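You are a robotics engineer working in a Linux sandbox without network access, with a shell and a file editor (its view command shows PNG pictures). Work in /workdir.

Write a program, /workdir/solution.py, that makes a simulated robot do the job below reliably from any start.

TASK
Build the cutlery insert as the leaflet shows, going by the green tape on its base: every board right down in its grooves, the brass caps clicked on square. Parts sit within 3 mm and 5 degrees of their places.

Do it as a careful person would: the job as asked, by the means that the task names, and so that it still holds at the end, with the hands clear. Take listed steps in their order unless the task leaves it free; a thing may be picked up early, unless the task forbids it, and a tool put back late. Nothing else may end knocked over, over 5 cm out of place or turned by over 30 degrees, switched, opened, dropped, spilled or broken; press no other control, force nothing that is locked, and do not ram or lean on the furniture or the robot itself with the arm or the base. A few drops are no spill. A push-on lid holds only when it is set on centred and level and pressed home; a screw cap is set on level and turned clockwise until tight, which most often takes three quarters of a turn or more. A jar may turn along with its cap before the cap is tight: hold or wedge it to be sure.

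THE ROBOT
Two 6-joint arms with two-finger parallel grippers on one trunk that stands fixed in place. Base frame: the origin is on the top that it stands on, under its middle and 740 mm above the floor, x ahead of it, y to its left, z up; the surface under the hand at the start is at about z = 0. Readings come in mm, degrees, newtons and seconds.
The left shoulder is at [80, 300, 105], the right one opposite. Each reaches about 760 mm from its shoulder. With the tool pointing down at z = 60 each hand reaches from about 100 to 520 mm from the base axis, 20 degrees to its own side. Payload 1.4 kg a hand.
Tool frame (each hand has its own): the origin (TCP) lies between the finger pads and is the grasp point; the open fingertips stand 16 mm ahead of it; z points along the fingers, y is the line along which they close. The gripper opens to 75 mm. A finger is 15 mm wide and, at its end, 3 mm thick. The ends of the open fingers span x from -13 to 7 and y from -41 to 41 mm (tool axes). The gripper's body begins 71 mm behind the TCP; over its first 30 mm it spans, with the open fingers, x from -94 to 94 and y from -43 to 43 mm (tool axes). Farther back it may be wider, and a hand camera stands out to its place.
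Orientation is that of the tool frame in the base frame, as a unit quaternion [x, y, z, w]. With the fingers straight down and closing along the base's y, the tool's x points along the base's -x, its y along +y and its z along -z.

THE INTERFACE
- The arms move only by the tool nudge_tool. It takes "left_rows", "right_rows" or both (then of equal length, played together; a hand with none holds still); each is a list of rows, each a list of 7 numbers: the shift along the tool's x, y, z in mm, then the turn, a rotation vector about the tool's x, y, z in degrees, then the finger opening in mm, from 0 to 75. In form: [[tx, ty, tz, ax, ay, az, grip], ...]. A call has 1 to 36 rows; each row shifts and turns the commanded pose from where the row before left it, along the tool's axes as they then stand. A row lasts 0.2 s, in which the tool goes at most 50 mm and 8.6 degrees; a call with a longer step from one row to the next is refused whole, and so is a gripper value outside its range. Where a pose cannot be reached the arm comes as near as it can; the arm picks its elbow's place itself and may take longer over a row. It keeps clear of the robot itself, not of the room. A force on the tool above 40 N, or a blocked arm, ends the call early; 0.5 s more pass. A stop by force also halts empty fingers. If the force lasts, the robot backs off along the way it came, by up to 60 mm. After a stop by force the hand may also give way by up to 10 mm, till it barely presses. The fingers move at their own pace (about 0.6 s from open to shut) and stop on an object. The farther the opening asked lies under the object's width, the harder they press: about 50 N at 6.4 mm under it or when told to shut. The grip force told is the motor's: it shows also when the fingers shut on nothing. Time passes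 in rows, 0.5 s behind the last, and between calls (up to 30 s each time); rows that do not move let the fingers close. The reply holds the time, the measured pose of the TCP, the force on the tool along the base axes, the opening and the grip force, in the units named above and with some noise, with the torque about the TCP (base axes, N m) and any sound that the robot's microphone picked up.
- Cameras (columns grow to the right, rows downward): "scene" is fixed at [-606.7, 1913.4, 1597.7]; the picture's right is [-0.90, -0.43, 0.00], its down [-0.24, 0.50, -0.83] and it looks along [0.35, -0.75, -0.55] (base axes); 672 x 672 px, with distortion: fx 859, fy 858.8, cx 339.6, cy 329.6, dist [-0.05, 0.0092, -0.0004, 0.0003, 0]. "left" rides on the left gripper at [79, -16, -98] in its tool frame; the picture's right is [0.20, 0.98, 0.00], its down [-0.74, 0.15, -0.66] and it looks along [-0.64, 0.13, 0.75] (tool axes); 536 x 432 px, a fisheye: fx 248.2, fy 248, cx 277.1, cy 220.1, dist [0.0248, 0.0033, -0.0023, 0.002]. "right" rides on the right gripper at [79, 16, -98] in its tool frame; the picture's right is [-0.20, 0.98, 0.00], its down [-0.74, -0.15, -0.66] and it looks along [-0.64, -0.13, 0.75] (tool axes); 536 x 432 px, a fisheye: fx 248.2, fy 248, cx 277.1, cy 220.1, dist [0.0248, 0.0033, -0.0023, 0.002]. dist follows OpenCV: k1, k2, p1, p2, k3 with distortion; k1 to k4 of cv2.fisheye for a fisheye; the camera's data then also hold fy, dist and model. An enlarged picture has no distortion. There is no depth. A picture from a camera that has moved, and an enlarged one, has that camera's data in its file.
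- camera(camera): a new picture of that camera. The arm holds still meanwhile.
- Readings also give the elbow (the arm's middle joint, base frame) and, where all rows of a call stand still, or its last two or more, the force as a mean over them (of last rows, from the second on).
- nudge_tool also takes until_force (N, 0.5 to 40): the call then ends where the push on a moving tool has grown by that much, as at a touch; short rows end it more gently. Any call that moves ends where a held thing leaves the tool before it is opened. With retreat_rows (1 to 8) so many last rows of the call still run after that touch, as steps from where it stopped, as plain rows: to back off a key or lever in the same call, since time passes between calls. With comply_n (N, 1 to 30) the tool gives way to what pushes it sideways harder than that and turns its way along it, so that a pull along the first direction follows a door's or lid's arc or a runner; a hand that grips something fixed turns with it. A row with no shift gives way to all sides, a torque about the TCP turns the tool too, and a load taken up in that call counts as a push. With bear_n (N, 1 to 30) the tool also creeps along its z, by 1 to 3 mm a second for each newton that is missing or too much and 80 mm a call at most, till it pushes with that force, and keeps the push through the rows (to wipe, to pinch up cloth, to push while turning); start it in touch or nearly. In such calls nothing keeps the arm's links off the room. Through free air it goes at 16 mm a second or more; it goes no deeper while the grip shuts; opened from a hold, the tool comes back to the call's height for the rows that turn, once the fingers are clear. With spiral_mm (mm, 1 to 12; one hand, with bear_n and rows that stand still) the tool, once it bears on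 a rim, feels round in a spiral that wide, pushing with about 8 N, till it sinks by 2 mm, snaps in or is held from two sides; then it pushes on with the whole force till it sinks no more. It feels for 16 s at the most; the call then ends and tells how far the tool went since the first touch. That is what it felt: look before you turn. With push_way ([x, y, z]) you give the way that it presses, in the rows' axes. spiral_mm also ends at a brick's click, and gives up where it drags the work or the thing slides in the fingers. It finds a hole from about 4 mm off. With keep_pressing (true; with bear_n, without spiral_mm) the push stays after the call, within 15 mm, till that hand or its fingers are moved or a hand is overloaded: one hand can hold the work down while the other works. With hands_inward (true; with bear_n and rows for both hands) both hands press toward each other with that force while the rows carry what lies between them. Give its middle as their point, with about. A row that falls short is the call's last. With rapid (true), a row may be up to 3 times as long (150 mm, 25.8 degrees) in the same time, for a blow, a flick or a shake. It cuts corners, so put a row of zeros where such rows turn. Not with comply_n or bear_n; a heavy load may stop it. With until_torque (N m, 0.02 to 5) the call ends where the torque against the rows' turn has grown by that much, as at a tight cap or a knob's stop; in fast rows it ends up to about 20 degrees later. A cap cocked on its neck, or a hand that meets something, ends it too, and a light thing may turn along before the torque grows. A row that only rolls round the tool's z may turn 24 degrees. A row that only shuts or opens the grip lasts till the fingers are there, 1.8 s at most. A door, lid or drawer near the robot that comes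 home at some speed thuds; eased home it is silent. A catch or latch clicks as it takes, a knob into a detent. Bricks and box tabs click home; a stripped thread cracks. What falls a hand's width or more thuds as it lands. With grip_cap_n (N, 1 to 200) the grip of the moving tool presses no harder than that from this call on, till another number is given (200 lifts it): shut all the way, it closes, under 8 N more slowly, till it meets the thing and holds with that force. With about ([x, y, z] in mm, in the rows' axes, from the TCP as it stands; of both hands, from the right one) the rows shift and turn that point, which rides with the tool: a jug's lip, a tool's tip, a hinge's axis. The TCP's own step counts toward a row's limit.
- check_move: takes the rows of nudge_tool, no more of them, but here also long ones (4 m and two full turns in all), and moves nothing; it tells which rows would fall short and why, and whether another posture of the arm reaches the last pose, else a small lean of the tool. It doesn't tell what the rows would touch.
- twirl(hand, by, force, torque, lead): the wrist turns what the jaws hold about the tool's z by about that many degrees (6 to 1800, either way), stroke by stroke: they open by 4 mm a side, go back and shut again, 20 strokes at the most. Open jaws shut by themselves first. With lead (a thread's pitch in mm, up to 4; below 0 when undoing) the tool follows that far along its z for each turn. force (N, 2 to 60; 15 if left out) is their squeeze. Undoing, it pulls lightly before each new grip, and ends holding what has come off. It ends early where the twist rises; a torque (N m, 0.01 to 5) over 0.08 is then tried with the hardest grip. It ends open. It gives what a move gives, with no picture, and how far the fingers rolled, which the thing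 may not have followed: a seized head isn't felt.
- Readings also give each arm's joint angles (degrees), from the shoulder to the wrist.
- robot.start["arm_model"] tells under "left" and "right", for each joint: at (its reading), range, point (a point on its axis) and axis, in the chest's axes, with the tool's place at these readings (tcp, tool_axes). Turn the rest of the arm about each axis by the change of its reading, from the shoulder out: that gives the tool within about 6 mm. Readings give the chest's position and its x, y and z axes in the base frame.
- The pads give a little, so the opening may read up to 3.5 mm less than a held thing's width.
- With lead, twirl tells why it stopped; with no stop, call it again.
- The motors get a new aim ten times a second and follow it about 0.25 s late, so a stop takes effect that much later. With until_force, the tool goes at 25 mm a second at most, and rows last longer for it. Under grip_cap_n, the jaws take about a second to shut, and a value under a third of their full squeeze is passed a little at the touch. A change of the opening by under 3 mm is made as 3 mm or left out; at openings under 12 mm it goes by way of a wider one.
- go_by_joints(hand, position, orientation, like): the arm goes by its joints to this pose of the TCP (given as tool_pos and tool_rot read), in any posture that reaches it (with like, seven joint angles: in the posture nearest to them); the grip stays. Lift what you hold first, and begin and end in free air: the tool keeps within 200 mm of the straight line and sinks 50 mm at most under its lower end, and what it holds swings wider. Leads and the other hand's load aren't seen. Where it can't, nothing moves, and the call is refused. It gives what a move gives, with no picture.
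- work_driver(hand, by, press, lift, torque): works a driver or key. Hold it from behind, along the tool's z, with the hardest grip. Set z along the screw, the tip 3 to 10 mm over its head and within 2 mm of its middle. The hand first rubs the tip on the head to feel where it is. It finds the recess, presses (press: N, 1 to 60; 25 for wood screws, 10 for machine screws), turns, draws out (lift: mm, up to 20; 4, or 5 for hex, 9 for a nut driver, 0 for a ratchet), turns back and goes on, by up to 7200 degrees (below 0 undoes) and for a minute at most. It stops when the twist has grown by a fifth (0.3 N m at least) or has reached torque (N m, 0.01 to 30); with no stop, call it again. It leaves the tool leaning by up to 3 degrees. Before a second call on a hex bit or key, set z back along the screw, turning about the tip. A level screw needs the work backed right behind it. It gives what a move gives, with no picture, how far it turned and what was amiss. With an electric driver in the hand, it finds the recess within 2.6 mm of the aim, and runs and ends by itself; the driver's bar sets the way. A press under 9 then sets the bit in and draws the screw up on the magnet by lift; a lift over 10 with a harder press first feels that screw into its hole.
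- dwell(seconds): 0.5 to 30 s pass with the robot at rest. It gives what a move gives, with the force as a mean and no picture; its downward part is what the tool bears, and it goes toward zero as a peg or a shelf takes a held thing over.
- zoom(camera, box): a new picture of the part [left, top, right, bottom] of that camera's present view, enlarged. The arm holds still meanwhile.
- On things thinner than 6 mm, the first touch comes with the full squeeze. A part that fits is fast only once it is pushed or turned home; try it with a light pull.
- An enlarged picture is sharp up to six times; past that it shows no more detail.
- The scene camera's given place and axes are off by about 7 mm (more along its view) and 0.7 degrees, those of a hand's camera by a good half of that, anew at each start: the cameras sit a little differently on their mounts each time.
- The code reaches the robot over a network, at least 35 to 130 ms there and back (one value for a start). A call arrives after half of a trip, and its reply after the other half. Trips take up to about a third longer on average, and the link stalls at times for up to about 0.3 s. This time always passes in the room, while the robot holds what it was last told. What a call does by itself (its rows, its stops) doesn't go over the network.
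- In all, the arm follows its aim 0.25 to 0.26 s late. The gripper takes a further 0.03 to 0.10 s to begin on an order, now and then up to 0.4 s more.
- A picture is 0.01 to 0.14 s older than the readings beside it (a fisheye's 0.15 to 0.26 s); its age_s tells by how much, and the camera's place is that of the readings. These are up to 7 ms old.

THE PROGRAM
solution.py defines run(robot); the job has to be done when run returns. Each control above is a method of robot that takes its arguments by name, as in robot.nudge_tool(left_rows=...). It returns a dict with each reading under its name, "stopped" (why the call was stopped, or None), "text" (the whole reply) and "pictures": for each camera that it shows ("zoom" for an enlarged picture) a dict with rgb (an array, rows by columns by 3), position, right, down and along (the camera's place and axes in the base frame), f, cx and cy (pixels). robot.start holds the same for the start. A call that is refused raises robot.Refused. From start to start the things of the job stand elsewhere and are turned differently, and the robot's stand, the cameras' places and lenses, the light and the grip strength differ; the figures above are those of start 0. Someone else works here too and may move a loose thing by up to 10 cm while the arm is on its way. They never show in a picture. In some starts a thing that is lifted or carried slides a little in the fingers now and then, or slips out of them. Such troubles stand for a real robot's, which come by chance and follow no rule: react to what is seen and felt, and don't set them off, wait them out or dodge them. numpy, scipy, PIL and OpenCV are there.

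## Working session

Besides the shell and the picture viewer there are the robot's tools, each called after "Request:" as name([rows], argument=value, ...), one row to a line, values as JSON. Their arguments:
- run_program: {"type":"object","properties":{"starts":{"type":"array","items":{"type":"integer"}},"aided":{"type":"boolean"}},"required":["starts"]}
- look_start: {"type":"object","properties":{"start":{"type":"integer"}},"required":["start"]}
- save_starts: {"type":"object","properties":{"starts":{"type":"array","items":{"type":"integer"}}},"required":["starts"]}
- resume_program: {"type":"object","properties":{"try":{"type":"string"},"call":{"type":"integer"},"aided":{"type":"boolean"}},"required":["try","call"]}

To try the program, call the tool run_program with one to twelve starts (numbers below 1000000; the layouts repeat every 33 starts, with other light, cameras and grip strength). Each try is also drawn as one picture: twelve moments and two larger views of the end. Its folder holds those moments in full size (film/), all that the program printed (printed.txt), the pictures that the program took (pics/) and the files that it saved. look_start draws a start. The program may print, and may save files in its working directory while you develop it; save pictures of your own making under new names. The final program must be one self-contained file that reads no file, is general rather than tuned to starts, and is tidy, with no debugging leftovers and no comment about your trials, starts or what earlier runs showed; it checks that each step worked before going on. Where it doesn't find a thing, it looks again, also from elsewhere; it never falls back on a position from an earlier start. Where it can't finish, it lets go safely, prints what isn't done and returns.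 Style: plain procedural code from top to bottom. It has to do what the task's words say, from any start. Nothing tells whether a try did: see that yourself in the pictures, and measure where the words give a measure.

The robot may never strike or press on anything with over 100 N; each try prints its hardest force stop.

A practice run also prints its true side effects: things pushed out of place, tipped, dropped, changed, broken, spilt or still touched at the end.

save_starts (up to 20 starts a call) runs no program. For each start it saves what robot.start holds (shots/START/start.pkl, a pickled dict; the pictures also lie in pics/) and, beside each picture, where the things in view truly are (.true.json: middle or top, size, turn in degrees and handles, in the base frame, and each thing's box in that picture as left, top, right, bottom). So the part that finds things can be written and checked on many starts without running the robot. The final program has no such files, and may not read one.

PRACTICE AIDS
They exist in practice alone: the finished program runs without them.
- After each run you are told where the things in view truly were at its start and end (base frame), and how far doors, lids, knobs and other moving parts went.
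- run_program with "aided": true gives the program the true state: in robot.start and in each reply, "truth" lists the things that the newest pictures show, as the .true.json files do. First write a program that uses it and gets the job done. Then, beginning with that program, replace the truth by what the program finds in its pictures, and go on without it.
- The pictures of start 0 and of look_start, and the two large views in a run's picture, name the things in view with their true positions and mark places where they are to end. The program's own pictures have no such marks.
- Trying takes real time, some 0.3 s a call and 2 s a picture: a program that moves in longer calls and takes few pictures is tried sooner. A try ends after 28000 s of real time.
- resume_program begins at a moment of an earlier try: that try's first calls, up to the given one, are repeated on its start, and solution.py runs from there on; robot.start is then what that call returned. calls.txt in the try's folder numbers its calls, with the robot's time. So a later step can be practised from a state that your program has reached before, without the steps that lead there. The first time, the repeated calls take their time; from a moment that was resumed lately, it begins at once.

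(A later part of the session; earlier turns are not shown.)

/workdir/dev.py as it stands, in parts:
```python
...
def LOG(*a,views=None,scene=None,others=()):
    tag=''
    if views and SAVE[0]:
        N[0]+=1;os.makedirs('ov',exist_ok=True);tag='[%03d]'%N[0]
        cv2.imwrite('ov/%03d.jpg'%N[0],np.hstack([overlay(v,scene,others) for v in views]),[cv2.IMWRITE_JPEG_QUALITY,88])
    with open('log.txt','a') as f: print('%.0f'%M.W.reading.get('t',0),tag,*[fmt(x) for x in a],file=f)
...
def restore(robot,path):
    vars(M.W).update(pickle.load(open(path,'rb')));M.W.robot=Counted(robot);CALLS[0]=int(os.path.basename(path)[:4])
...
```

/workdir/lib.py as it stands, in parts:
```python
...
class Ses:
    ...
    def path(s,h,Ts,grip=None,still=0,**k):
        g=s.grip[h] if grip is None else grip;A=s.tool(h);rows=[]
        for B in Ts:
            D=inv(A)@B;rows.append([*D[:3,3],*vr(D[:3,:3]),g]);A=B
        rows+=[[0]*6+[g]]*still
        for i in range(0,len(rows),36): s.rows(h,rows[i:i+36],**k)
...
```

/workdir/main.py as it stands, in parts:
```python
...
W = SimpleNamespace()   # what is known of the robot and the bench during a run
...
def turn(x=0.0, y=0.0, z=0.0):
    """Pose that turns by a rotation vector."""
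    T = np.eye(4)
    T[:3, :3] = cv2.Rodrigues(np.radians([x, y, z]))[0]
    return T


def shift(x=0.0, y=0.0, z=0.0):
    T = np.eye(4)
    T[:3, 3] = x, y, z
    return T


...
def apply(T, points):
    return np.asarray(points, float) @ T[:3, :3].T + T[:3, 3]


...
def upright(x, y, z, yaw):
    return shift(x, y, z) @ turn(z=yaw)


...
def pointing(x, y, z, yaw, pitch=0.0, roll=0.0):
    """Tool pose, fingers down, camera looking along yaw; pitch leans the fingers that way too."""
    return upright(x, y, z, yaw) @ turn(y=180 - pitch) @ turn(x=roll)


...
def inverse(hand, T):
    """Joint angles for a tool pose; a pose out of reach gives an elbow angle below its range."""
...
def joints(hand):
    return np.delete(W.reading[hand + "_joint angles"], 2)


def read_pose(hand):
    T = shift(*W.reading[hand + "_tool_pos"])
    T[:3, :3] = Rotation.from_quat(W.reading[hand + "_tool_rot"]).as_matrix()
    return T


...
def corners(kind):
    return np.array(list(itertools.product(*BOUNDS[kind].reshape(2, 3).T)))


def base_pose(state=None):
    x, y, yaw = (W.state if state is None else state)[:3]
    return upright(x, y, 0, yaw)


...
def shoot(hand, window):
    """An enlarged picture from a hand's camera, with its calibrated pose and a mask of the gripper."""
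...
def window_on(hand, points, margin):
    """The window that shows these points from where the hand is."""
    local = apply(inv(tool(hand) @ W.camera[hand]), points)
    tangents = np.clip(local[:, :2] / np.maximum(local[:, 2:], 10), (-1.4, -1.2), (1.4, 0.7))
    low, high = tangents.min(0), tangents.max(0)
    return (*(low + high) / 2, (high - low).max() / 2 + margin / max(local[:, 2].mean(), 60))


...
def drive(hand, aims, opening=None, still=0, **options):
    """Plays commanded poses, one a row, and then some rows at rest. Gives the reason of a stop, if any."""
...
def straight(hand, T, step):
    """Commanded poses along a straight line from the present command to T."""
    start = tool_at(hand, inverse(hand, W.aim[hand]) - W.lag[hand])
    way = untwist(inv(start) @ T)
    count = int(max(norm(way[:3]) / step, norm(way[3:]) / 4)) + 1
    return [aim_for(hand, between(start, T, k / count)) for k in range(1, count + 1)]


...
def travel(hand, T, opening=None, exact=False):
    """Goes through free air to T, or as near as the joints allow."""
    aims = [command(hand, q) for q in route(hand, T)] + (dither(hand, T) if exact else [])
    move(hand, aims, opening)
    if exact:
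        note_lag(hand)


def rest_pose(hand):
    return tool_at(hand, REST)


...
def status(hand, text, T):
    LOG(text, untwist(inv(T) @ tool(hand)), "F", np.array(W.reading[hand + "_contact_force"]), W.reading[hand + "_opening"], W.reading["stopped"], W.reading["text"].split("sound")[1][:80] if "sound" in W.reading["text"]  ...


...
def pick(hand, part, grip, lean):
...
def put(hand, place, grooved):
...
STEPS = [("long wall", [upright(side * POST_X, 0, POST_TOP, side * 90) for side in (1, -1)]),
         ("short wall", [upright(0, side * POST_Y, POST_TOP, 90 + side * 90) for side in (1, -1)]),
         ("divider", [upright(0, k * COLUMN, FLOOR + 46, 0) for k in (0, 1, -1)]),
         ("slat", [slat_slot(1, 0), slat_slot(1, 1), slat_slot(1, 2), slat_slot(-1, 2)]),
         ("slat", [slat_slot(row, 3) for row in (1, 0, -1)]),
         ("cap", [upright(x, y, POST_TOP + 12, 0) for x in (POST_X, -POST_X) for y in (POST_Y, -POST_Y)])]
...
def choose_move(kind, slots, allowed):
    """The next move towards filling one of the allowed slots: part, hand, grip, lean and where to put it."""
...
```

```bash
cd /workdir/runs/012_start2 && wc -l ../../src/*.py | tail -1; grep -v -e ' base ' -e ' down ' -e ' shut ' -e ' open ' log.txt | sed 's/sd \[[^]]*\]//; s/  */ /g' | cut -c1-150 | head -120
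```

```text
 1021 total
22 fingers left [ 0.76 -0.59 -5.9 ] 0.41
68 fingers right [ 0.21 1.02 -5.81] 0.13
89 checkpoint 52 real 79
89 plan long wall [357.33 357.19 54. ] left grip [-28. 0. -22.] -6.00 lean 0 to [-128. 0. 58.] -90.00 cost 2.78 1.64
104 [011] part long wall share 0.94 n 323 0.65 [-1.87 3.29 1.43 -0.69 0.78 -0.17]
108 [012] part long wall share 0.95 n 314 0.66 [-0.39 0.1 0.39 -0.14 0.34 0.06]
117 [013] held long wall share 0.89 n 73 0.31 [ 0.72 -0.91 -0.42 0.71 -0.2 0.05]
126 [014] held long wall share 0.98 n 79 0.74 [ 0.27 0.84 -1.09 -0.1 -0.68 -0.18]
126 off [ 1.12 1.79 65.44 -0.44 0.15 0.36]
130 [016] held long wall share 0.95 n 77 0.77 [ 0.36 0.03 -0.19 -0.08 -0.14 0.01]
130 off [-0.45 -0.08 60.76 -0.22 0. 0.04]
136 in [-0.64 0.42 -1.74 -0.27 -0.32 -0.04] F [ 0.4 0.3 -0.7] 11.50 None 
136 [018] held long wall share 0.96 n 79 0.81 [ 0.18 -0.28 0.52 -0.2 -0.48 -0.03]
136 off [ 0.77 0.13 38.48 0.07 -0.8 0.03]
139 home 3 [-1.02 0.48 1.33 -0.11 -0.33 -0.05] F [-0.1 -0.5 -1. ] 11.50 None 
143 [019] part long wall share 0.67 n 210 0.76 [ 0.87 0.13 0.38 -0.32 -0.4 -0.08]
143 checkpoint 82 real 135
143 plan long wall [358.39 314.17 54. ] left grip [ 22. 0. -22.] 6.00 lean 0 to [128. 0. 58.] 90.00 cost 2.75 14.47
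151 [020] part long wall share 0.99 n 338 0.87 [-3.95 4.13 -0.12 -0.18 0.49 -0.13]
154 [021] part long wall share 0.99 n 309 0.89 [ 0.07 -0.18 0.31 -0.01 0.06 -0.03]
163 [022] held long wall share 0.97 n 85 0.67 [ 1.27 -0.58 -0.93 0.48 -0.79 -0.28]
172 [023] held long wall share 0.67 n 60 0.30 [-1.02 -0.09 -0.61 0.23 -0.01 0. ]
172 off [ 1.36 0.56 64.63 0.96 -0.93 0.19]
176 [025] held long wall share 0.68 n 61 0.41 [ 0.22 -0.21 -0.19 -0.08 0.05 -0. ]
176 off [ 0.59 0.14 59.62 0.1 -0.24 -0.15]
183 in [ 0.5 1.44 -4.92 0.22 0.24 0.06] F [ 0.1 -0.4 -0.1] 11.50 None 
183 [027] held long wall share 0.60 n 51 0.46 [-0.15 0.26 0.65 -0.09 1.26 -0.12]
183 off [-0.17 1.73 41.67 -0.31 1.5 -0.16]
185 home 3 [ 0.78 1.71 -6.68 0.29 0.33 0.14] F [ 0.9 -0.1 3.1] 11.50 None 
189 [028] part long wall share 0.39 n 115 0.12 [ 1.36 -0.95 -0.38 -0.99 -0.3 -0.22]
189 checkpoint 111 real 196
189 plan short wall [312.71 443.58 54. ] left grip [-30. 0. -22.] -30.00 lean 0 to [ 0. -188. 58.] 0.00 cost 2.65 18.91
199 [029] part short wall share 0.93 n 311 0.61 [-3.25 4.77 1.4 0.19 0.73 -0.05]
202 [030] part short wall share 0.91 n 356 0.92 [-1.09 0.3 0.07 0.56 0.39 0.2 ]
211 [031] held short wall share 0.94 n 111 0.94 [ 1.18 -0.36 -0.4 0.5 0.29 0.2 ]
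223 [032] held short wall share 0.95 n 111 0.85 [ 0.26 0.18 -0.2 -0.13 -0.35 0.01]
223 off [-3.72 0.05 59.87 1.61 -0.32 -0.39]
227 [034] held short wall share 0.96 n 111 0.93 [ 0.3 -0.11 0.21 -0.12 0.26 0.1 ]
227 off [-0.03 -1.01 64.15 -0.51 0.07 0.22]
234 in [-5.56 -0.3 -7.4 0.32 -0.51 -0.08] F [ 0.7 -1.7 1.8] 11.40 None 
234 [036] held short wall share 0.97 n 103 0.95 [ 0.14 0.13 -0.53 0.02 -0.38 -0.2 ]
234 off [ 0.95 -0.44 45.03 -0.29 -0.89 -0.29]
236 home 3 [-12.44 -0.17 -23.13 1.02 -1.72 -0.13] F [-2.1 0.5 5.7] 11.40 None 
240 [037] part short wall share 0.57 n 177 0.33 [ 4.49 2.43 1.92 -2.15 -0.22 0.35]
240 checkpoint 141 real 267
240 plan short wall [315.82 399.31 54. ] left grip [ 14. 0. -22.] -6.00 lean 0 to [ 0. 40. 58.] 60.00 cost 1.42 105.77
253 [038] part short wall share 0.99 n 322 0.82 [-4.81 7.36 0.8 0.09 0.39 -0.14]
257 [039] part short wall share 1.00 n 331 0.86 [ 0.27 -0.84 -0.3 -0.1 0.06 -0.1 ]
265 [040] held short wall share 1.00 n 82 0.88 [ 0.28 -0.59 -0.39 0.54 -0.41 -0. ]
273 [041] held short wall share 0.93 n 75 0.87 [ 0.05 -0.13 -0.92 -0.05 -0.11 -0.12]
273 off [ 0.87 -0.65 57.77 0.08 -0.56 -0.09]
277 [043] held short wall share 0.98 n 80 0.89 [-0.35 0.32 0.08 -0.02 0.06 0. ]
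277 off [-0.24 -0.56 12.62 -0.06 0.1 -0.09]
283 in [ 0.09 -0.03 -0.47 0.28 -0.05 -0.02] F [ 0.4 -0.4 -0.9] 11.40 None 
283 [045] held short wall share 1.00 n 52 0.90 [ 0.01 -0.29 -0.29 -0.03 0.33 -0. ]
283 off [-0.13 -0.3 0.16 -0.31 0.28 -0.01]
284 home 3 [ 0.45 -0.4 0.63 0.28 -0.04 0.07] F [ 0. -0.3 2.8] 11.40 None 
288 [046] part short wall share 0.95 n 216 0.76 [-1. -0.28 -1.38 0.07 -0.34 -0.04]
288 checkpoint 170 real 332
288 plan short wall [336.15 90.96 58. ] left grip [-14. 0. -22.] -6.00 lean 0 to [ 0. 188. 58.] 180.00 cost 1.82 1.64
300 [047] part short wall share 0.98 n 377 0.73 [ 1.06 -2.5 -0.04 0.26 0.07 0.1 ]
304 [048] part short wall share 0.93 n 304 0.71 [-0.54 -0.01 -0.25 0.05 -0. -0.01]
312 [049] held short wall share 0.88 n 107 0.71 [ 0.01 -0.29 -0.42 0.15 0.11 -0.29]
320 [050] held short wall share 0.99 n 119 0.88 [-0.24 0.71 -0.6 0.05 -0.21 0.04]
320 off [-1.55 3.76 69.72 0.7 -0.51 0.17]
323 [052] held short wall share 0.97 n 117 0.89 [ 0.17 -0.14 0.04 0. -0.08 -0.02]
323 off [-0.76 -0.71 60.65 0.18 -0.2 0.07]
330 in [-1.04 0.19 -2.95 0.06 -0.27 -0.08] F [-0.2 -0.4 -0.4] 11.50 None 
330 [054] held short wall share 0.97 n 118 0.89 [-0.39 0.25 0.15 -0.06 -0.04 -0.01]
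330 off [-1.04 -0.27 39.14 0.01 0.24 0.06]
333 home 3 [-0.09 -0.27 0.27 0.05 -0.28 -0.08] F [-0.2 1.1 0.2] 11.50 None 
337 [055] part short wall share 0.75 n 258 0.56 [ 1.23 -2.91 -0.21 -0.61 -0.21 -0.02]
337 checkpoint 199 real 396
337 plan divider [313.86 485.26 50. ] left grip [ 14. 0. -22.] -6.00 lean 0 to [ 0. 94. 54.] 0.00 cost 1.52 1.78
344 [056] part divider share 0.94 n 403 0.76 [-3.69 7.17 1.52 0.3 0.31 -0.19]
348 [057] part divider share 0.92 n 409 0.74 [-0.21 0.16 -0.03 -0.27 0.08 0.07]
356 [058] held divider share 0.91 n 115 0.81 [ 1.16 -0.54 -1. 0.41 0.07 -0.07]
364 [059] held divider share 0.92 n 116 0.82 [ 0.03 0.41 -0.41 -0.08 -0.04 0.05]
364 off [ 0.53 -1.58 66.42 0.03 0.05 0.2 ]
367 [061] held divider share 0.92 n 117 0.79 [ 0.32 0. -0.11 -0.09 0.17 -0.09]
367 off [-0.66 0.15 55.61 0.01 0.26 -0.21]
374 in [-0.59 -0.47 -2.4 0.14 -0.31 0.2 ] F [-0.9 -0.1 -0.7] 11.40 None 
374 [063] held divider share 0.92 n 116 0.82 [-0.04 -0.26 0.5 -0.11 0.01 0.11]
374 off [ 0.18 -0.53 34.89 -0.22 -0.3 -0.1 ]
377 home 3 [-0.01 -0.41 0.88 0.25 -0.43 0.19] F [ 0.6 -0.3 -0.4] 11.40 None 
380 [064] part divider share 0.94 n 319 0.78 [-0.64 0.21 -1.58 -0.29 -0.4 -0.17]
380 checkpoint 227 real 454
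380 plan divider [ 316.62 -253.75 50. ] right grip [ 14. 0. -22.] -6.00 lean 0 to [ 0. -94. 54.] 0.00 cost 2.76 2.26
401 [065] part divider share 0.76 n 324 0.70 [-1.83 -3.33 -1.83 0.43 0.61 0.04]
405 [066] part divider share 0.71 n 316 0.68 [ 0.17 0.8 -0.31 -0.12 0. 0.04]
413 [067] held divider share 0.88 n 111 0.72 [ 0.35 0.01 -0.81 0.26 -0.02 -0.25]
419 [068] held divider share 0.85 n 106 0.70 [ 0.47 0.01 -1.17 -0.72 -0.5 -0.42]
419 off [ 3.02 -1.37 64.45 -1.12 -0.27 -0.59]
422 [070] held divider share 0.83 n 104 0.69 [-0.18 -0.02 0.23 0.03 0.05 -0.06]
422 off [-0.64 0.77 57.04 -0.09 0.17 0.01]
429 in [-0.71 0.51 -2.34 -0.03 -0.18 -0.01] F [ 0.6 0.1 -0.9] 11.40 None 
429 [072] held divider share 0.80 n 101 0.68 [ 0. 0.06 0.36 -0.04 -0.01 0.04]
429 off [ 0.45 0.55 34.73 -0.01 -0.19 0.05]
432 home 3 [-1.15 0.16 -1.35 -0.14 -0.4 0.11] F [0.1 0.1 0.1] 11.40 None 
436 [073] part divider share 0.69 n 240 0.66 [ 0.22 0.78 -0.82 0.58 0.16 0.35]
436 checkpoint 258 real 523
436 plan divider [ 317.3 -210.24 50. ] right grip [ 14. 0. -22.] -14.00 lean 0 to [ 0. 0. 54.] 0.00 cost 1.34 5.41
442 [074] part divider share 0.96 n 429 0.82 [-0.41 -2.7 -1.16 0.01 0.24 -0.06]
445 [075] part divider share 0.87 n 406 0.78 [ 0.07 0.09 -0.4 -0.04 -0.13 -0.01]
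454 [076] held divider share 0.89 n 125 0.86 [-0.27 -0.03 -0.28 0.27 0.12 -0.16]
461 [077] held divider share 0.86 n 120 0.84 [ 0.49 -0.1 -0.18 -0.2 0.02 -0.02]
461 off [ 0.14 -2.1 63.1 -1.24 0.35 0.17]
465 [079] held divider share 0.86 n 119 0.84 [-0.39 -0.34 0.07 -0. -0.02 -0.06]
465 off [ 0.14 0.03 55.65 -0.35 0.3 0.08]
472 in [-0.01 0.55 0.5 0.22 0.18 -0.04] F [ 1.1 0.7 -0.8] 11.40 None 
472 [081] held divider share 0.85 n 118 0.83 [-0.09 0.04 -0.08 -0.01 -0.03 -0. ]
472 off [ 0.06 0.71 31.47 -0.23 0.14 -0.02]
474 home 3 [-0.25 0.82 0.26 0.11 0.06 -0.02] F [ 0.4 1. -0.5] 11.40 None 
478 [082] part divider share 0.63 n 242 0.73 [-0.18 0.97 -0.79 0.35 -0.02 0.21]
478 checkpoint 286 real 583
478 plan slat [ 296.42 -343.23 50. ] right grip [ 0. 0. -22.] -6.00 lean 0 to [-60. -47. 54.] -90.00 cost 2.09 2.51
487 [083] part slat share 0.95 n 155 0.79 [-4.92 3.49 1.24 0.52 0.31 0.02]
490 [084] part slat share 0.95 n 169 0.77 [ 0.64 -0.34 -0.46 0.07 0.08 -0.05]
498 [085] held slat share 0.86 n 38 0.75 [ 0.91 -0.46 0.24 -0.49 -0.19 -0.34]
510 [086] held slat share 0.77 n 34 0.69 [ 1.08 -0.52 -0.67 -0.03 -0.1 -0.09]
```

View /workdir/runs/012_start2/film.png

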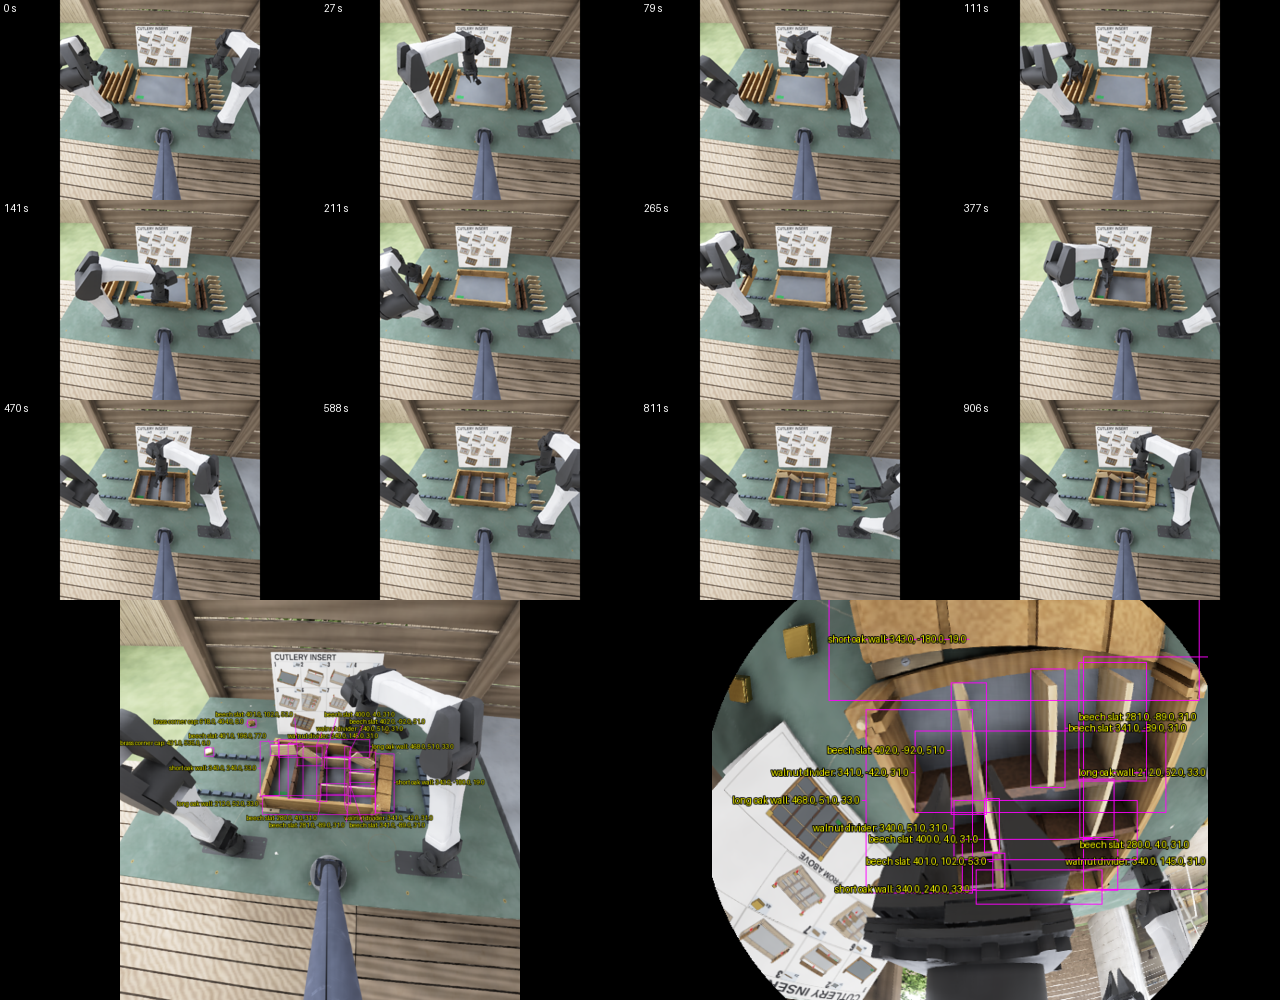

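```bash
cd /workdir/runs/012_start2 && grep -v -e ' down ' -e ' shut ' -e ' open ' -e checkpoint log.txt | sed 's/sd \[[^]]*\]//; s/  */ /g' | cut -c1-130 | awk '$1>505' | grep -e plan -e ' in ' -e home -e off -e ' base' | head -64; grep -e '\[02[3-8]' -e '\[03[2-7]' log.txt | cut -c1-150; python3 -c "
import cv2,numpy as np
r=lambda n:cv2.imread('ov/%03d.jpg'%n)
cv2.imwrite('/tmp/m.png',np.vstack([np.hstack([r(35),r(36)]),np.hstack([r(26),r(25)])]))"
```

```text
510 [087] base right share 0.80 n 1148 [-0.18 2.37 0.97 0.19 0.07 0.14]
510 off [ 2.33 0.75 65.71 0.09 -0.29 -0.44]
514 [089] base right share 0.80 n 1068 [-0.03 1.57 1.04 0.18 0.03 0.05]
514 off [-0.2 0.68 57.54 -0.15 0.01 -0.02]
521 in [-0.27 -0.14 -2.91 0.09 -0.25 -0.14] F [ 0. 0.3 -0.4] 5.10 None 
521 off [ 0.17 0.19 34.65 0.1 -0.04 0.19]
523 home 3 [-0.07 0.01 -1.19 0.25 -0.41 -0.14] F [-0.9 -0.2 2.1] 5.10 None 
527 plan slat [ 382.71 -343.42 50. ] right grip [ 0. 0. -22.] -14.00 lean 0 to [ 60. -47. 54.] -90.00 cost 2.16 5.31
562 [096] base right share 0.86 n 1217 [ 0.31 -0.38 -0.89 -0.14 0.05 -0.06]
562 off [ 2.21 -0.1 65.93 -0.46 -0.36 -0.31]
566 [098] base right share 0.86 n 1155 [-0.67 0.43 -0.93 -0.14 0.06 0.11]
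566 off [ 1.84 0.29 57.29 -0.05 -0.08 -0.14]
573 in [ 0.85 0. -0.97 -0.11 0.16 -0.01] F [-0.4 -0.3 -0.4] 5.10 None 
573 off [-0.23 -0.72 32.5 -0.13 0.86 -0.13]
575 home 3 [ 0.48 -0.03 -1.16 0.13 0.24 -0.03] F [1.4 0.4 1.9] 5.10 None 
579 plan slat [ 427.01 -343.16 50. ] right grip [ 0. 0. -22.] -26.00 lean 0 to [60. 47. 54.] -90.00 cost 2.35 10.25
616 [105] base right share 0.87 n 1131 [ 0.96 1.95 0.63 0.12 -0.11 0. ]
616 off [ 3.96 1.59 61.16 -0.79 -0.44 -0.35]
620 [107] base right share 0.87 n 1076 [-0.44 1.75 -0.06 0.17 -0.13 0.07]
620 off [ 0.67 0.97 55.49 -0.22 -0.31 0.01]
626 in [ -7.52 -0.07 -11.53 0.23 -1.37 -0.23] F [0.7 0.4 3.8] 5.00 None 
626 off [-1.59 -0.27 45.48 0.2 1.21 0.17]
629 home 3 [-19.09 0.46 -36.84 1.36 -3.15 -0.77] F [-2.3 -3.6 9.5] 5.10 None 
632 plan slat [ 472.2 -342.19 50. ] right grip [ 0. 0. -22.] -6.00 lean 0 to [ 0. -47. 54.] -90.00 cost 2.39 108.31
668 [114] base right share 0.80 n 1300 [ 0.43 -0.47 0.4 -0.05 0.02 -0. ]
668 off [11.8 -8.72 83.21 2.82 0.08 0.12]
672 [116] base right share 0.81 n 1222 [ 0.22 -0.61 0.05 -0.01 0.06 -0.07]
672 off [-2.26 -0.28 59.75 0.22 0.13 0.16]
679 in [-1.49 -0.25 -3.77 -0.26 0.36 0.16] F [ 0.2 -0.7 0.7] 5.10 None 
679 off [-1.1 0.14 35.82 -0.21 -0.61 -0.15]
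681 home 3 [-2.44 -0.16 -4.71 -0.5 0.77 0.24] F [-0.2 -1.2 0.4] 5.10 None 
685 plan slat [336.38 5.18 54. ] left grip [ 0. 0. -22.] -6.00 lean 0 to [ 60. 141. 54.] -90.00 cost 2.54 2.39
728 [123] base left share 0.78 n 949 [ 0.21 5.05 -1.67 0.6 0.07 -0.02]
728 off [ 1.53 -1.31 64.22 -0. -0.51 0.04]
731 [125] base left share 0.77 n 923 [-0.08 4.02 -1.34 0.49 0.09 -0.05]
731 off [-0.97 -0.14 60.84 0.17 -0.01 0.07]
739 in [ 0.2 -0.72 -15.6 -0.75 0.22 -0.02] F [-0.8 -0.2 9.5] 5.10 None 
739 off [-2.25 -0.63 48.12 0.75 -1.18 0.07]
741 home 3 [ -1.62 -1.89 -43.78 -3.44 -0.21 -0.06] F [-5. 0.8 24.6] 5.10 None 
745 plan slat [ 252.41 -342.99 50. ] right grip [ 0. 0. -22.] -6.00 lean 0 to [ -60. -141. 54.] -90.00 cost 2.16 2.25
785 [132] base right share 0.66 n 723 [ 0.85 -0.48 0.23 -0.13 -0.06 -0.2 ]
785 off [ 8.33 -13.61 83.05 2.54 0.77 0.24]
789 [134] base right share 0.66 n 696 [-0.36 0.01 -0.17 -0.15 0.03 -0.02]
789 off [-1.44 2.15 58.58 0.28 -0.09 -0.11]
796 in [-0.19 0.36 -1.4 0.19 0. -0.15] F [ 0.7 0. -0.2] 5.10 None 
796 off [-0.18 -0.48 33.39 0.18 0.06 0.14]
799 home 3 [-1.16 0.09 -0.85 -0.28 0.66 -0.06] F [ 0. -0.1 2.8] 5.10 None 
803 plan slat [ 207.76 -343.4 50. ] right grip [ 0. 0. -22.] -6.00 lean 0 to [ 0. -141. 54.] -90.00 cost 1.87 2.41
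836 [141] base right share 0.71 n 936 [-0.36 -0.71 -0.83 -0.28 0.28 0.11]
836 off [ 1.86 -19.66 90.13 2.69 0.8 -0.37]
840 [143] base right share 0.69 n 783 [-0.38 -1.12 -1.55 -0.29 0.25 0.11]
840 off [-2.35 1.29 57.46 -0.01 0.16 -0.08]
848 in [-0.61 -0.71 -3.66 0.15 0. -0.01] F [-0.3 -0.2 0.5] 5.00 None 
848 off [-0.67 0.26 35.64 0.12 0.72 -0.07]
850 home 3 [-2.49 -0.2 -7.46 -0.08 0.41 -0.01] F [0.5 0.4 6.5] 5.00 None 
854 plan slat [ 340.03 -342.6 50. ] right grip [ 0. 0. -22.] -6.00 lean 0 to [ 60. -141. 54.] -90.00 cost 1.64 2.93
888 [150] base right share 0.72 n 928 [ 0.18 -2.26 -2.27 -0.42 0.25 0.07]
888 off [ 5.51 -15.09 84.76 2.51 -0.1 -0.16]
892 [152] base right share 0.72 n 858 [-0.33 -1.89 -2.25 -0.35 0.23 0.07]
892 off [-0.88 0.65 57.06 -0.34 -0.02 0.04]
899 in [ -2.37 -0.43 -16.42 1.19 -0.88 -0.14] F [0.2 0. 8.3] 5.10 None 
899 off [ 0.6 -0.15 46.14 1.11 2.4 0.06]
901 home 3 [ 7.57 1.15 -25.76 1.22 1.56 0.45] F [-2.7 -5.9 8.5] 5.10 None 
172 [023] held long wall share 0.67 n 60 sd [0.43 0.19 0.82 0.2  0.47 0.14] 0.30 [-1.02 -0.09 -0.61  0.23 -0.01  0.  ]
172 [024] base left share 0.96 n 644 sd [0.1  0.15 0.2  0.06 0.1  0.06] [ 1.2  -1.12 -1.88 -0.06 -0.15 -0.07]
176 [025] held long wall share 0.68 n 61 sd [0.43 0.19 0.83 0.2  0.47 0.14] 0.41 [ 0.22 -0.21 -0.19 -0.08  0.05 -0.  ]
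176 [026] base left share 0.96 n 609 sd [0.11 0.15 0.19 0.06 0.1  0.06] [ 0.89 -0.65 -1.1  -0.14 -0.12 -0.07]
183 [027] held long wall share 0.60 n 51 sd [0.56 0.25 1.25 0.24 1.31 0.21] 0.46 [-0.15  0.26  0.65 -0.09  1.26 -0.12]
189 [028] part long wall share 0.39 n 115 sd [0.5  0.13 1.61 0.41 0.55 0.08] 0.12 [ 1.36 -0.95 -0.38 -0.99 -0.3  -0.22]
223 [032] held short wall share 0.95 n 111 sd [0.4  0.3  0.71 0.18 0.28 0.16] 0.85 [ 0.26  0.18 -0.2  -0.13 -0.35  0.01]
223 [033] base left share 0.78 n 693 sd [0.06 0.09 0.16 0.05 0.05 0.02] [-0.6  -2.57  0.87 -0.82  0.32  0.16]
227 [034] held short wall share 0.96 n 111 sd [0.33 0.3  0.71 0.18 0.24 0.15] 0.93 [ 0.3  -0.11  0.21 -0.12  0.26  0.1 ]
227 [035] base left share 0.82 n 710 sd [0.07 0.09 0.17 0.05 0.05 0.02] [-1.44 -2.24  0.09 -0.58  0.29  0.09]
234 [036] held short wall share 0.97 n 103 sd [0.48 0.31 1.06 0.19 0.44 0.18] 0.95 [ 0.14  0.13 -0.53  0.02 -0.38 -0.2 ]
240 [037] part short wall share 0.57 n 177 sd [0.75 0.26 1.63 0.16 0.54 0.1 ] 0.33 [ 4.49  2.43  1.92 -2.15 -0.22  0.35]
```

View /tmp/m.png

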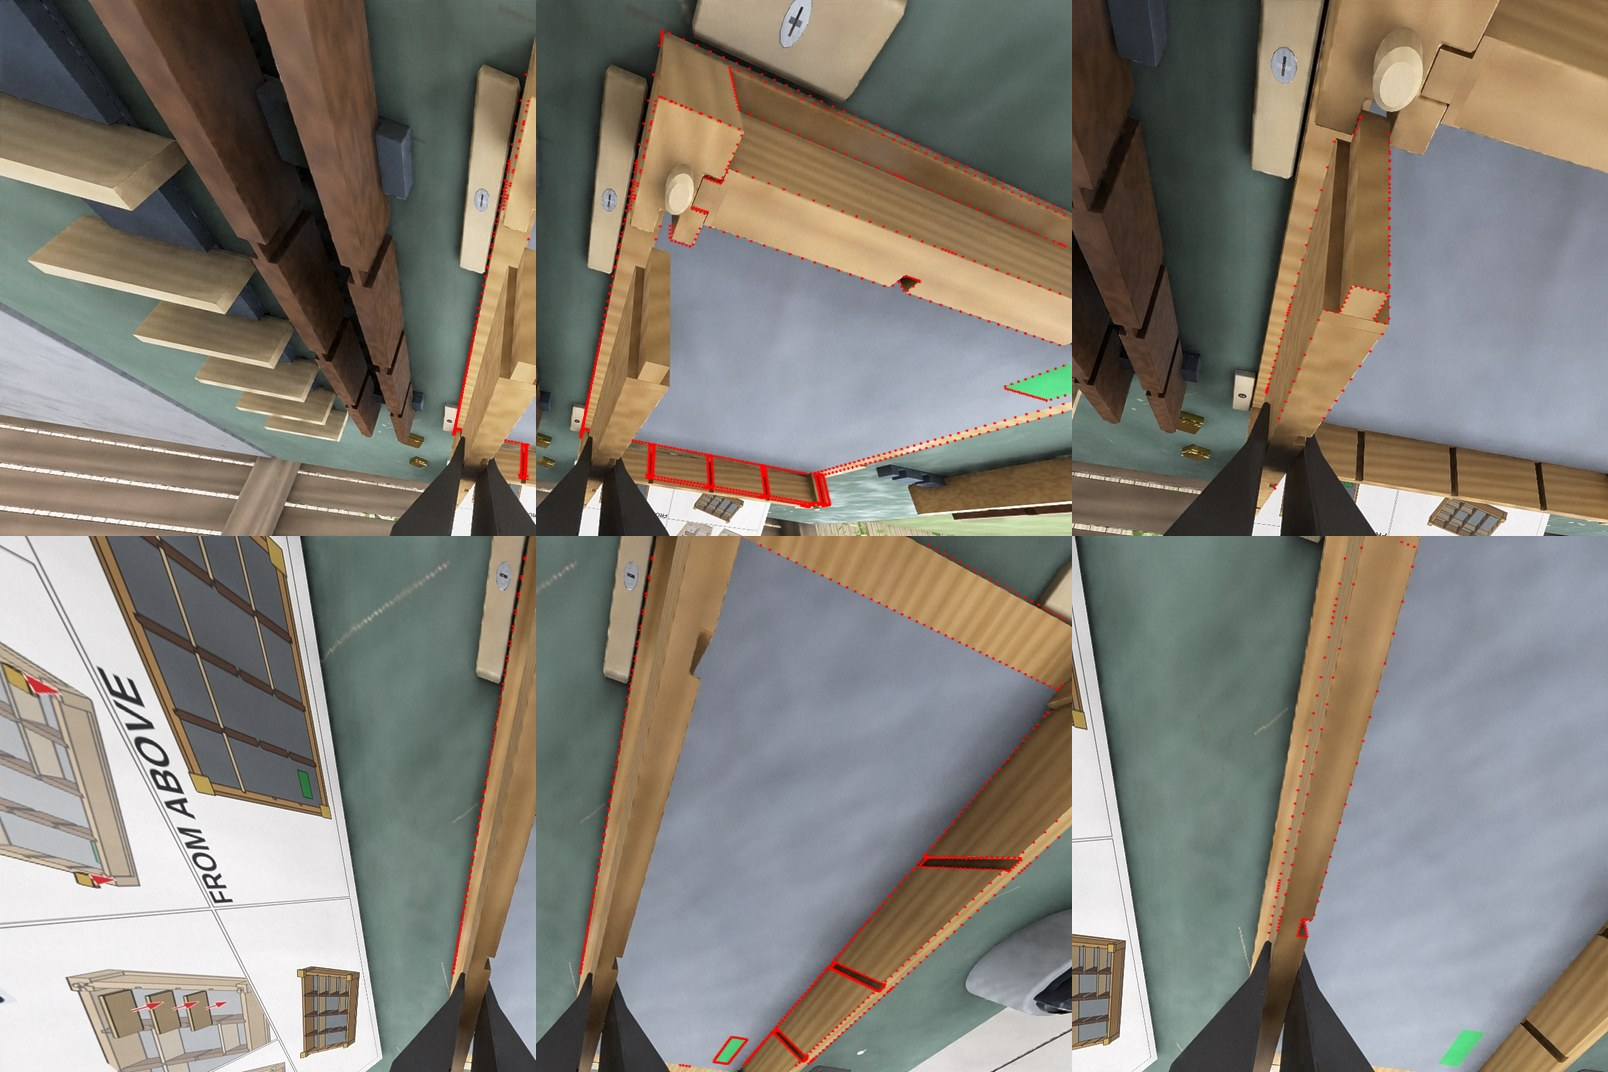

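```bash
cd /workdir/runs/012_start2 && grep -e '\[10[3-9]' -e '\[12[1-7]' log.txt | cut -c1-150; python3 -c "
import cv2,numpy as np
r=lambda n:cv2.imread('ov/%03d.jpg'%n)
cv2.imwrite('/tmp/m.png',np.vstack([np.hstack([r(107),r(106),r(108)]),np.hstack([r(125),r(124),r(126)])]))"
```

```text
603 [103] held slat share 0.86 n 30 sd [1.07 0.42 1.16 0.41 1.19 0.44] 0.78 [ 0.88 -0.92 -0.47 -0.23  0.4  -0.87]
616 [104] held slat share 0.86 n 30 sd [0.65 0.23 0.77 0.25 0.49 0.24] 0.82 [ 1.01 -0.06 -0.33 -0.05 -0.02  0.08]
616 [105] base right share 0.87 n 1131 sd [0.04 0.06 0.06 0.05 0.04 0.02] [ 0.96  1.95  0.63  0.12 -0.11  0.  ]
620 [106] held slat share 0.89 n 31 sd [0.67 0.23 0.77 0.25 0.49 0.24] 0.75 [-0.04 -0.2   0.04 -0.02 -0.   -0.01]
620 [107] base right share 0.87 n 1076 sd [0.04 0.07 0.07 0.05 0.04 0.03] [-0.44  1.75 -0.06  0.17 -0.13  0.07]
626 [108] held slat share 0.89 n 31 sd [0.8  0.25 0.98 0.25 1.49 0.25] 0.76 [ 0.13 -0.27 -0.27 -0.09 -0.16  0.06]
632 [109] part slat share 0.38 n 44 sd [1.43 0.22 1.79 0.38 0.56 0.26] 0.07 [ 0.49  1.47 -1.32  0.8  -0.21 -0.27]
722 [121] held slat share 0.86 n 37 sd [0.66 0.38 1.32 0.33 0.92 0.48] 0.44 [ 0.01 -0.29  0.06 -0.13  0.03 -0.14]
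728 [122] held slat share 0.86 n 37 sd [0.46 0.22 0.87 0.22 0.46 0.26] 0.40 [-0.49  0.2  -0.1   0.1  -0.02 -0.02]
728 [123] base left share 0.78 n 949 sd [0.1  0.07 0.19 0.06 0.09 0.04] [ 0.21  5.05 -1.67  0.6   0.07 -0.02]
731 [124] held slat share 0.74 n 32 sd [0.5  0.22 0.87 0.23 0.48 0.26] 0.26 [-0.04 -0.28 -0.13  0.    0.01  0.08]
731 [125] base left share 0.77 n 923 sd [0.1  0.07 0.19 0.06 0.09 0.04] [-0.08  4.02 -1.34  0.49  0.09 -0.05]
739 [126] held slat share 0.80 n 37 sd [0.56 0.25 1.31 0.22 0.53 0.25] 0.50 [-0.17  0.23  0.63  0.01 -1.4  -0.03]
745 [127] part slat share 0.46 n 56 sd [1.53 0.17 2.12 0.5  0.57 0.24] 0.05 [-0.58  1.05 -1.01  0.78  0.08  0.7 ]
```

View /tmp/m.png

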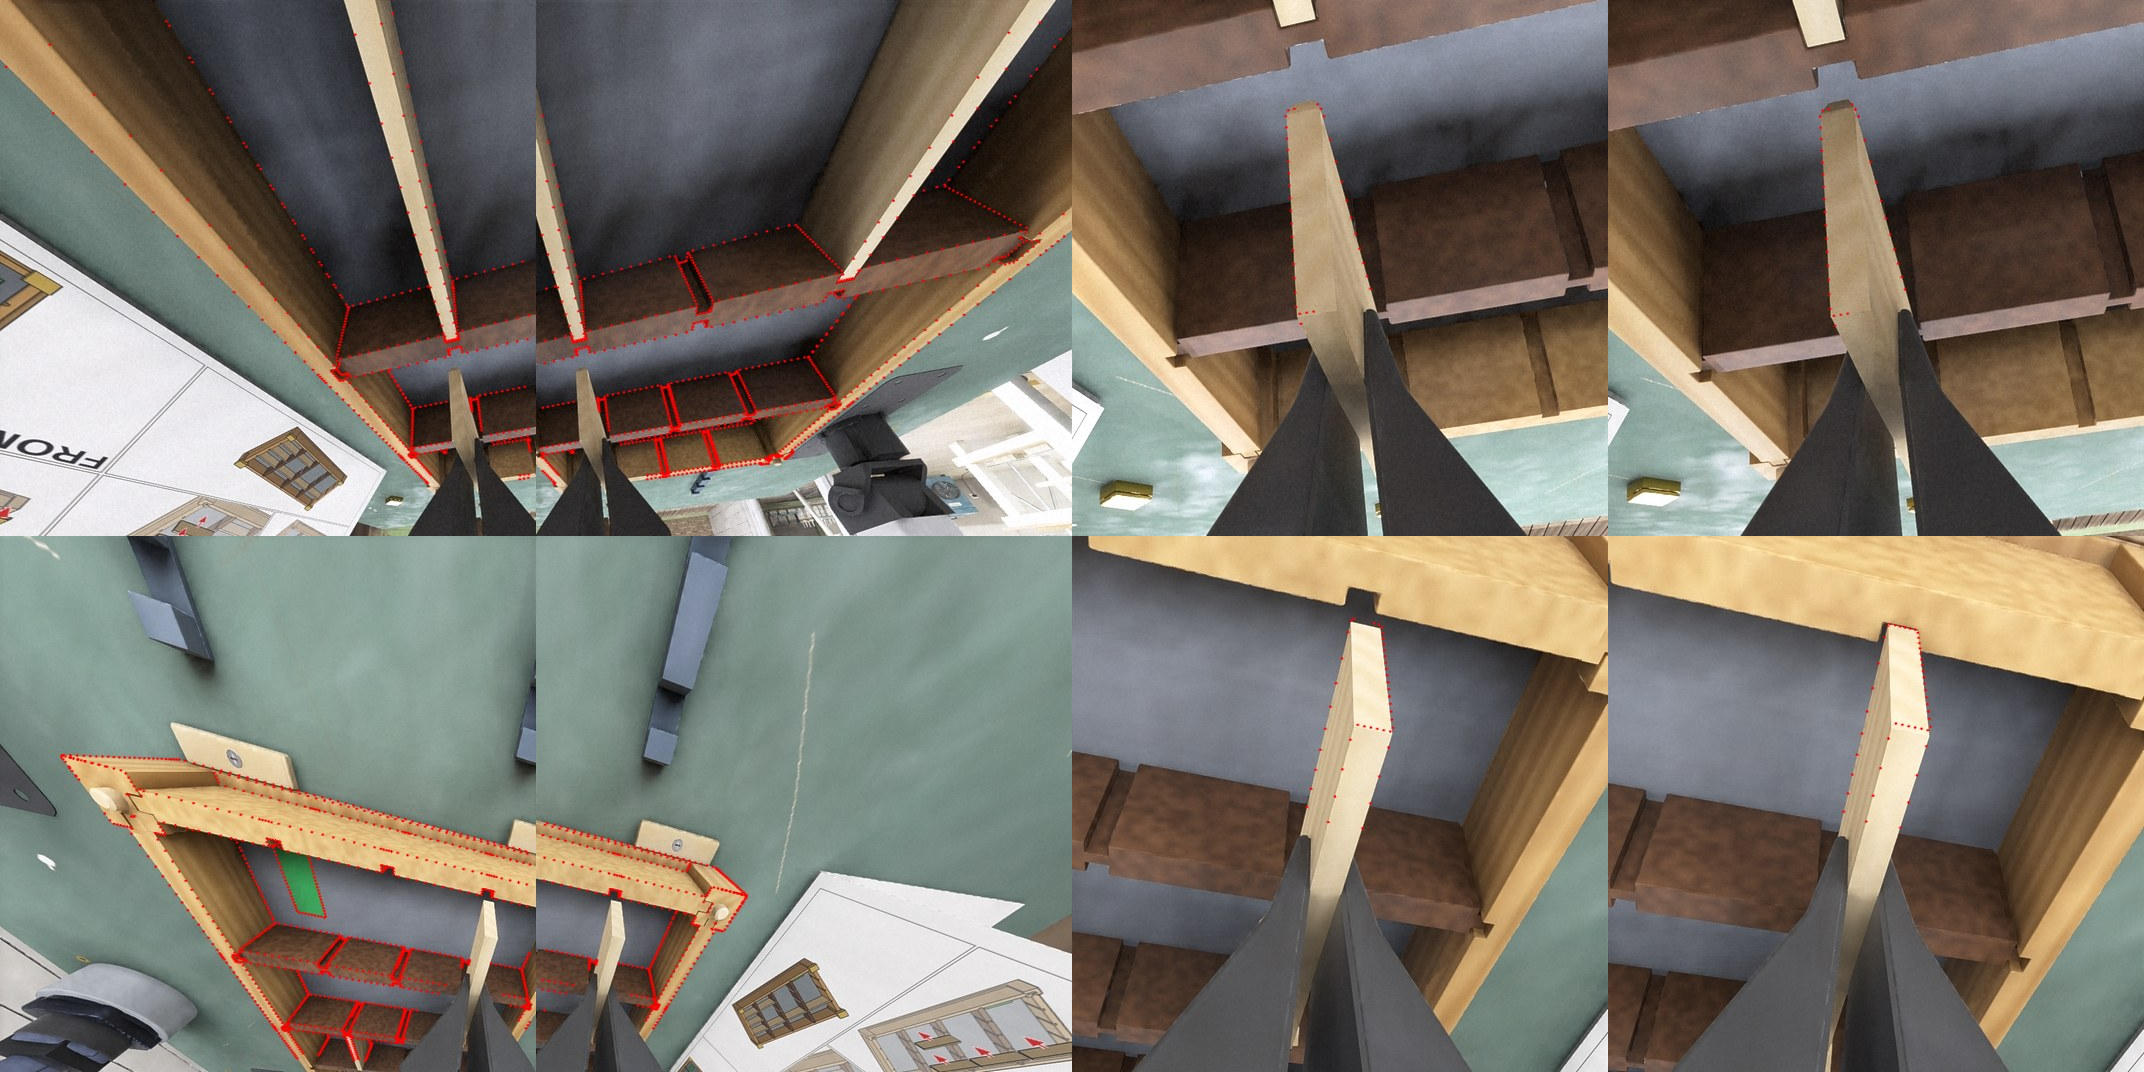

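```bash
cd /workdir
cat > solution.py <<'E'
import sys; sys.path.insert(0,'/workdir')
import main,pickle
from main import *
import dev
from dev import LOG
def run(robot):
    dev.restore(robot,'/workdir/runs/012_start2/ck/0082.pkl');robot=W.robot
    D=[]
    st=main.status
    def status(hand,text,T):
        st(hand,text,T);LOG(W.reading['text'][-150:].replace('\n','|'))
        D.append((hand,joints(hand),inverse(hand,W.aim[hand])-inverse(hand,read_pose(hand)),W.reading[hand+'_contact_force'],W.reading[hand+'_ft_torque']))
    main.status=status
    W.parts[1].slot=(0,1)
    h='left';cap=[p for p in W.parts if p.kind=='cap'][1]
    slot=STEPS[5][1][2]
    plan=choose_move('cap',[slot],1)
    pick(plan.hand,plan.part,plan.grip,plan.lean)
    put(plan.hand,plan.place,True)
    T=base_pose()@plan.place
    g=upright(0,0,0,-30)@turn(y=180)@shift(z=-16)
    P=shift(*T[:3,3])@g
    drive(h,straight(h,shift(z=15)@P,15),0,still=4)
    for d in (-5,5,15,25,35,45):
        drive(h,straight(h,shift(z=-d)@P,5),still=3);status(h,'press %d'%d,P)
    drive(h,straight(h,shift(z=50)@P,15),40,still=2)
    travel(h,shift(*T[:3,3])@pointing(-20,20,45,-45,30))
    v=shoot(h,window_on(h,apply(T,corners('cap')),20));LOG('end',views=[v],scene=[('cap',T)])
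    pickle.dump(D,open('D.pkl','wb'))
    travel(h,rest_pose(h),75)
E
grep -n "" runs/012_start2/calls.txt | sed -n '81,84p' | cut -c1-150
```

```text
81:81 143.0 s zoom
82:82 143.1 s zoom
83:83 150.6 s nudge_tool
84:84 150.8 s zoom
```

Request:
resume_program(try="012_start2", call=82, aided=true)

```text
start 2: the program ran to its end; ended at 224 s after 45 calls; force stops 1, the hardest at 42 N; side effects: none; picture: runs/013_start2/film.png
truly, at the start (base frame, mm): long oak wall middle [365.0, 312.0, 29.0], turned 0.0 degrees; short oak wall middle [320.0, 398.0, 29.0], turned 0.0 degrees; long oak wall middle [365.0, 355.0, 29.0], turned 0.0 degrees; short oak wall middle [320.0, 441.0, 29.0], turned 0.0 degrees; walnut divider middle [320.0, 484.0, 27.0], turned 0.0 degrees; walnut divider middle [320.0, -212.0, 27.0], turned 0.0 degrees; walnut divider middle [320.0, -255.0, 27.0], turned 0.0 degrees; beech slat middle [210.0, -345.0, 27.0], turned -90.0 degrees; beech slat middle [254.0, -345.0, 27.0], turned -90.0 degrees; beech slat middle [298.0, -345.0, 27.0], turned -90.0 degrees; beech slat middle [342.0, -345.0, 27.0], turned -90.0 degrees; beech slat middle [386.0, -345.0, 27.0], turned -90.0 degrees; beech slat middle [430.0, -345.0, 27.0], turned -90.0 degrees; beech slat middle [474.0, -345.0, 27.0], turned -90.0 degrees; brass corner cap middle [618.0, 404.0, 6.0], turned -142.0 degrees; brass corner cap middle [431.0, 535.0, 6.0], turned -57.0 degrees
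truly, at the end (base frame, mm): long oak wall middle [365.0, 312.0, 29.0], turned 0.0 degrees; short oak wall middle [320.0, 398.0, 29.0], turned 0.0 degrees; long oak wall middle [212.0, 50.0, 33.0], turned -90.0 degrees; short oak wall middle [320.0, 441.0, 29.0], turned 0.0 degrees; walnut divider middle [320.0, 484.0, 27.0], turned 0.0 degrees; walnut divider middle [320.0, -212.0, 27.0], turned 0.0 degrees; walnut divider middle [320.0, -255.0, 27.0], turned 0.0 degrees; beech slat middle [210.0, -345.0, 27.0], turned -90.0 degrees; beech slat middle [254.0, -345.0, 27.0], turned -90.0 degrees; beech slat middle [298.0, -345.0, 27.0], turned -90.0 degrees; beech slat middle [342.0, -345.0, 27.0], turned -90.0 degrees; beech slat middle [386.0, -345.0, 27.0], turned -90.0 degrees; beech slat middle [430.0, -345.0, 27.0], turned -90.0 degrees; beech slat middle [474.0, -345.0, 27.0], turned -90.0 degrees; brass corner cap middle [618.0, 404.0, 6.0], turned -142.0 degrees; brass corner cap middle [212.0, 238.0, 65.0], turned -180.0 degrees
```

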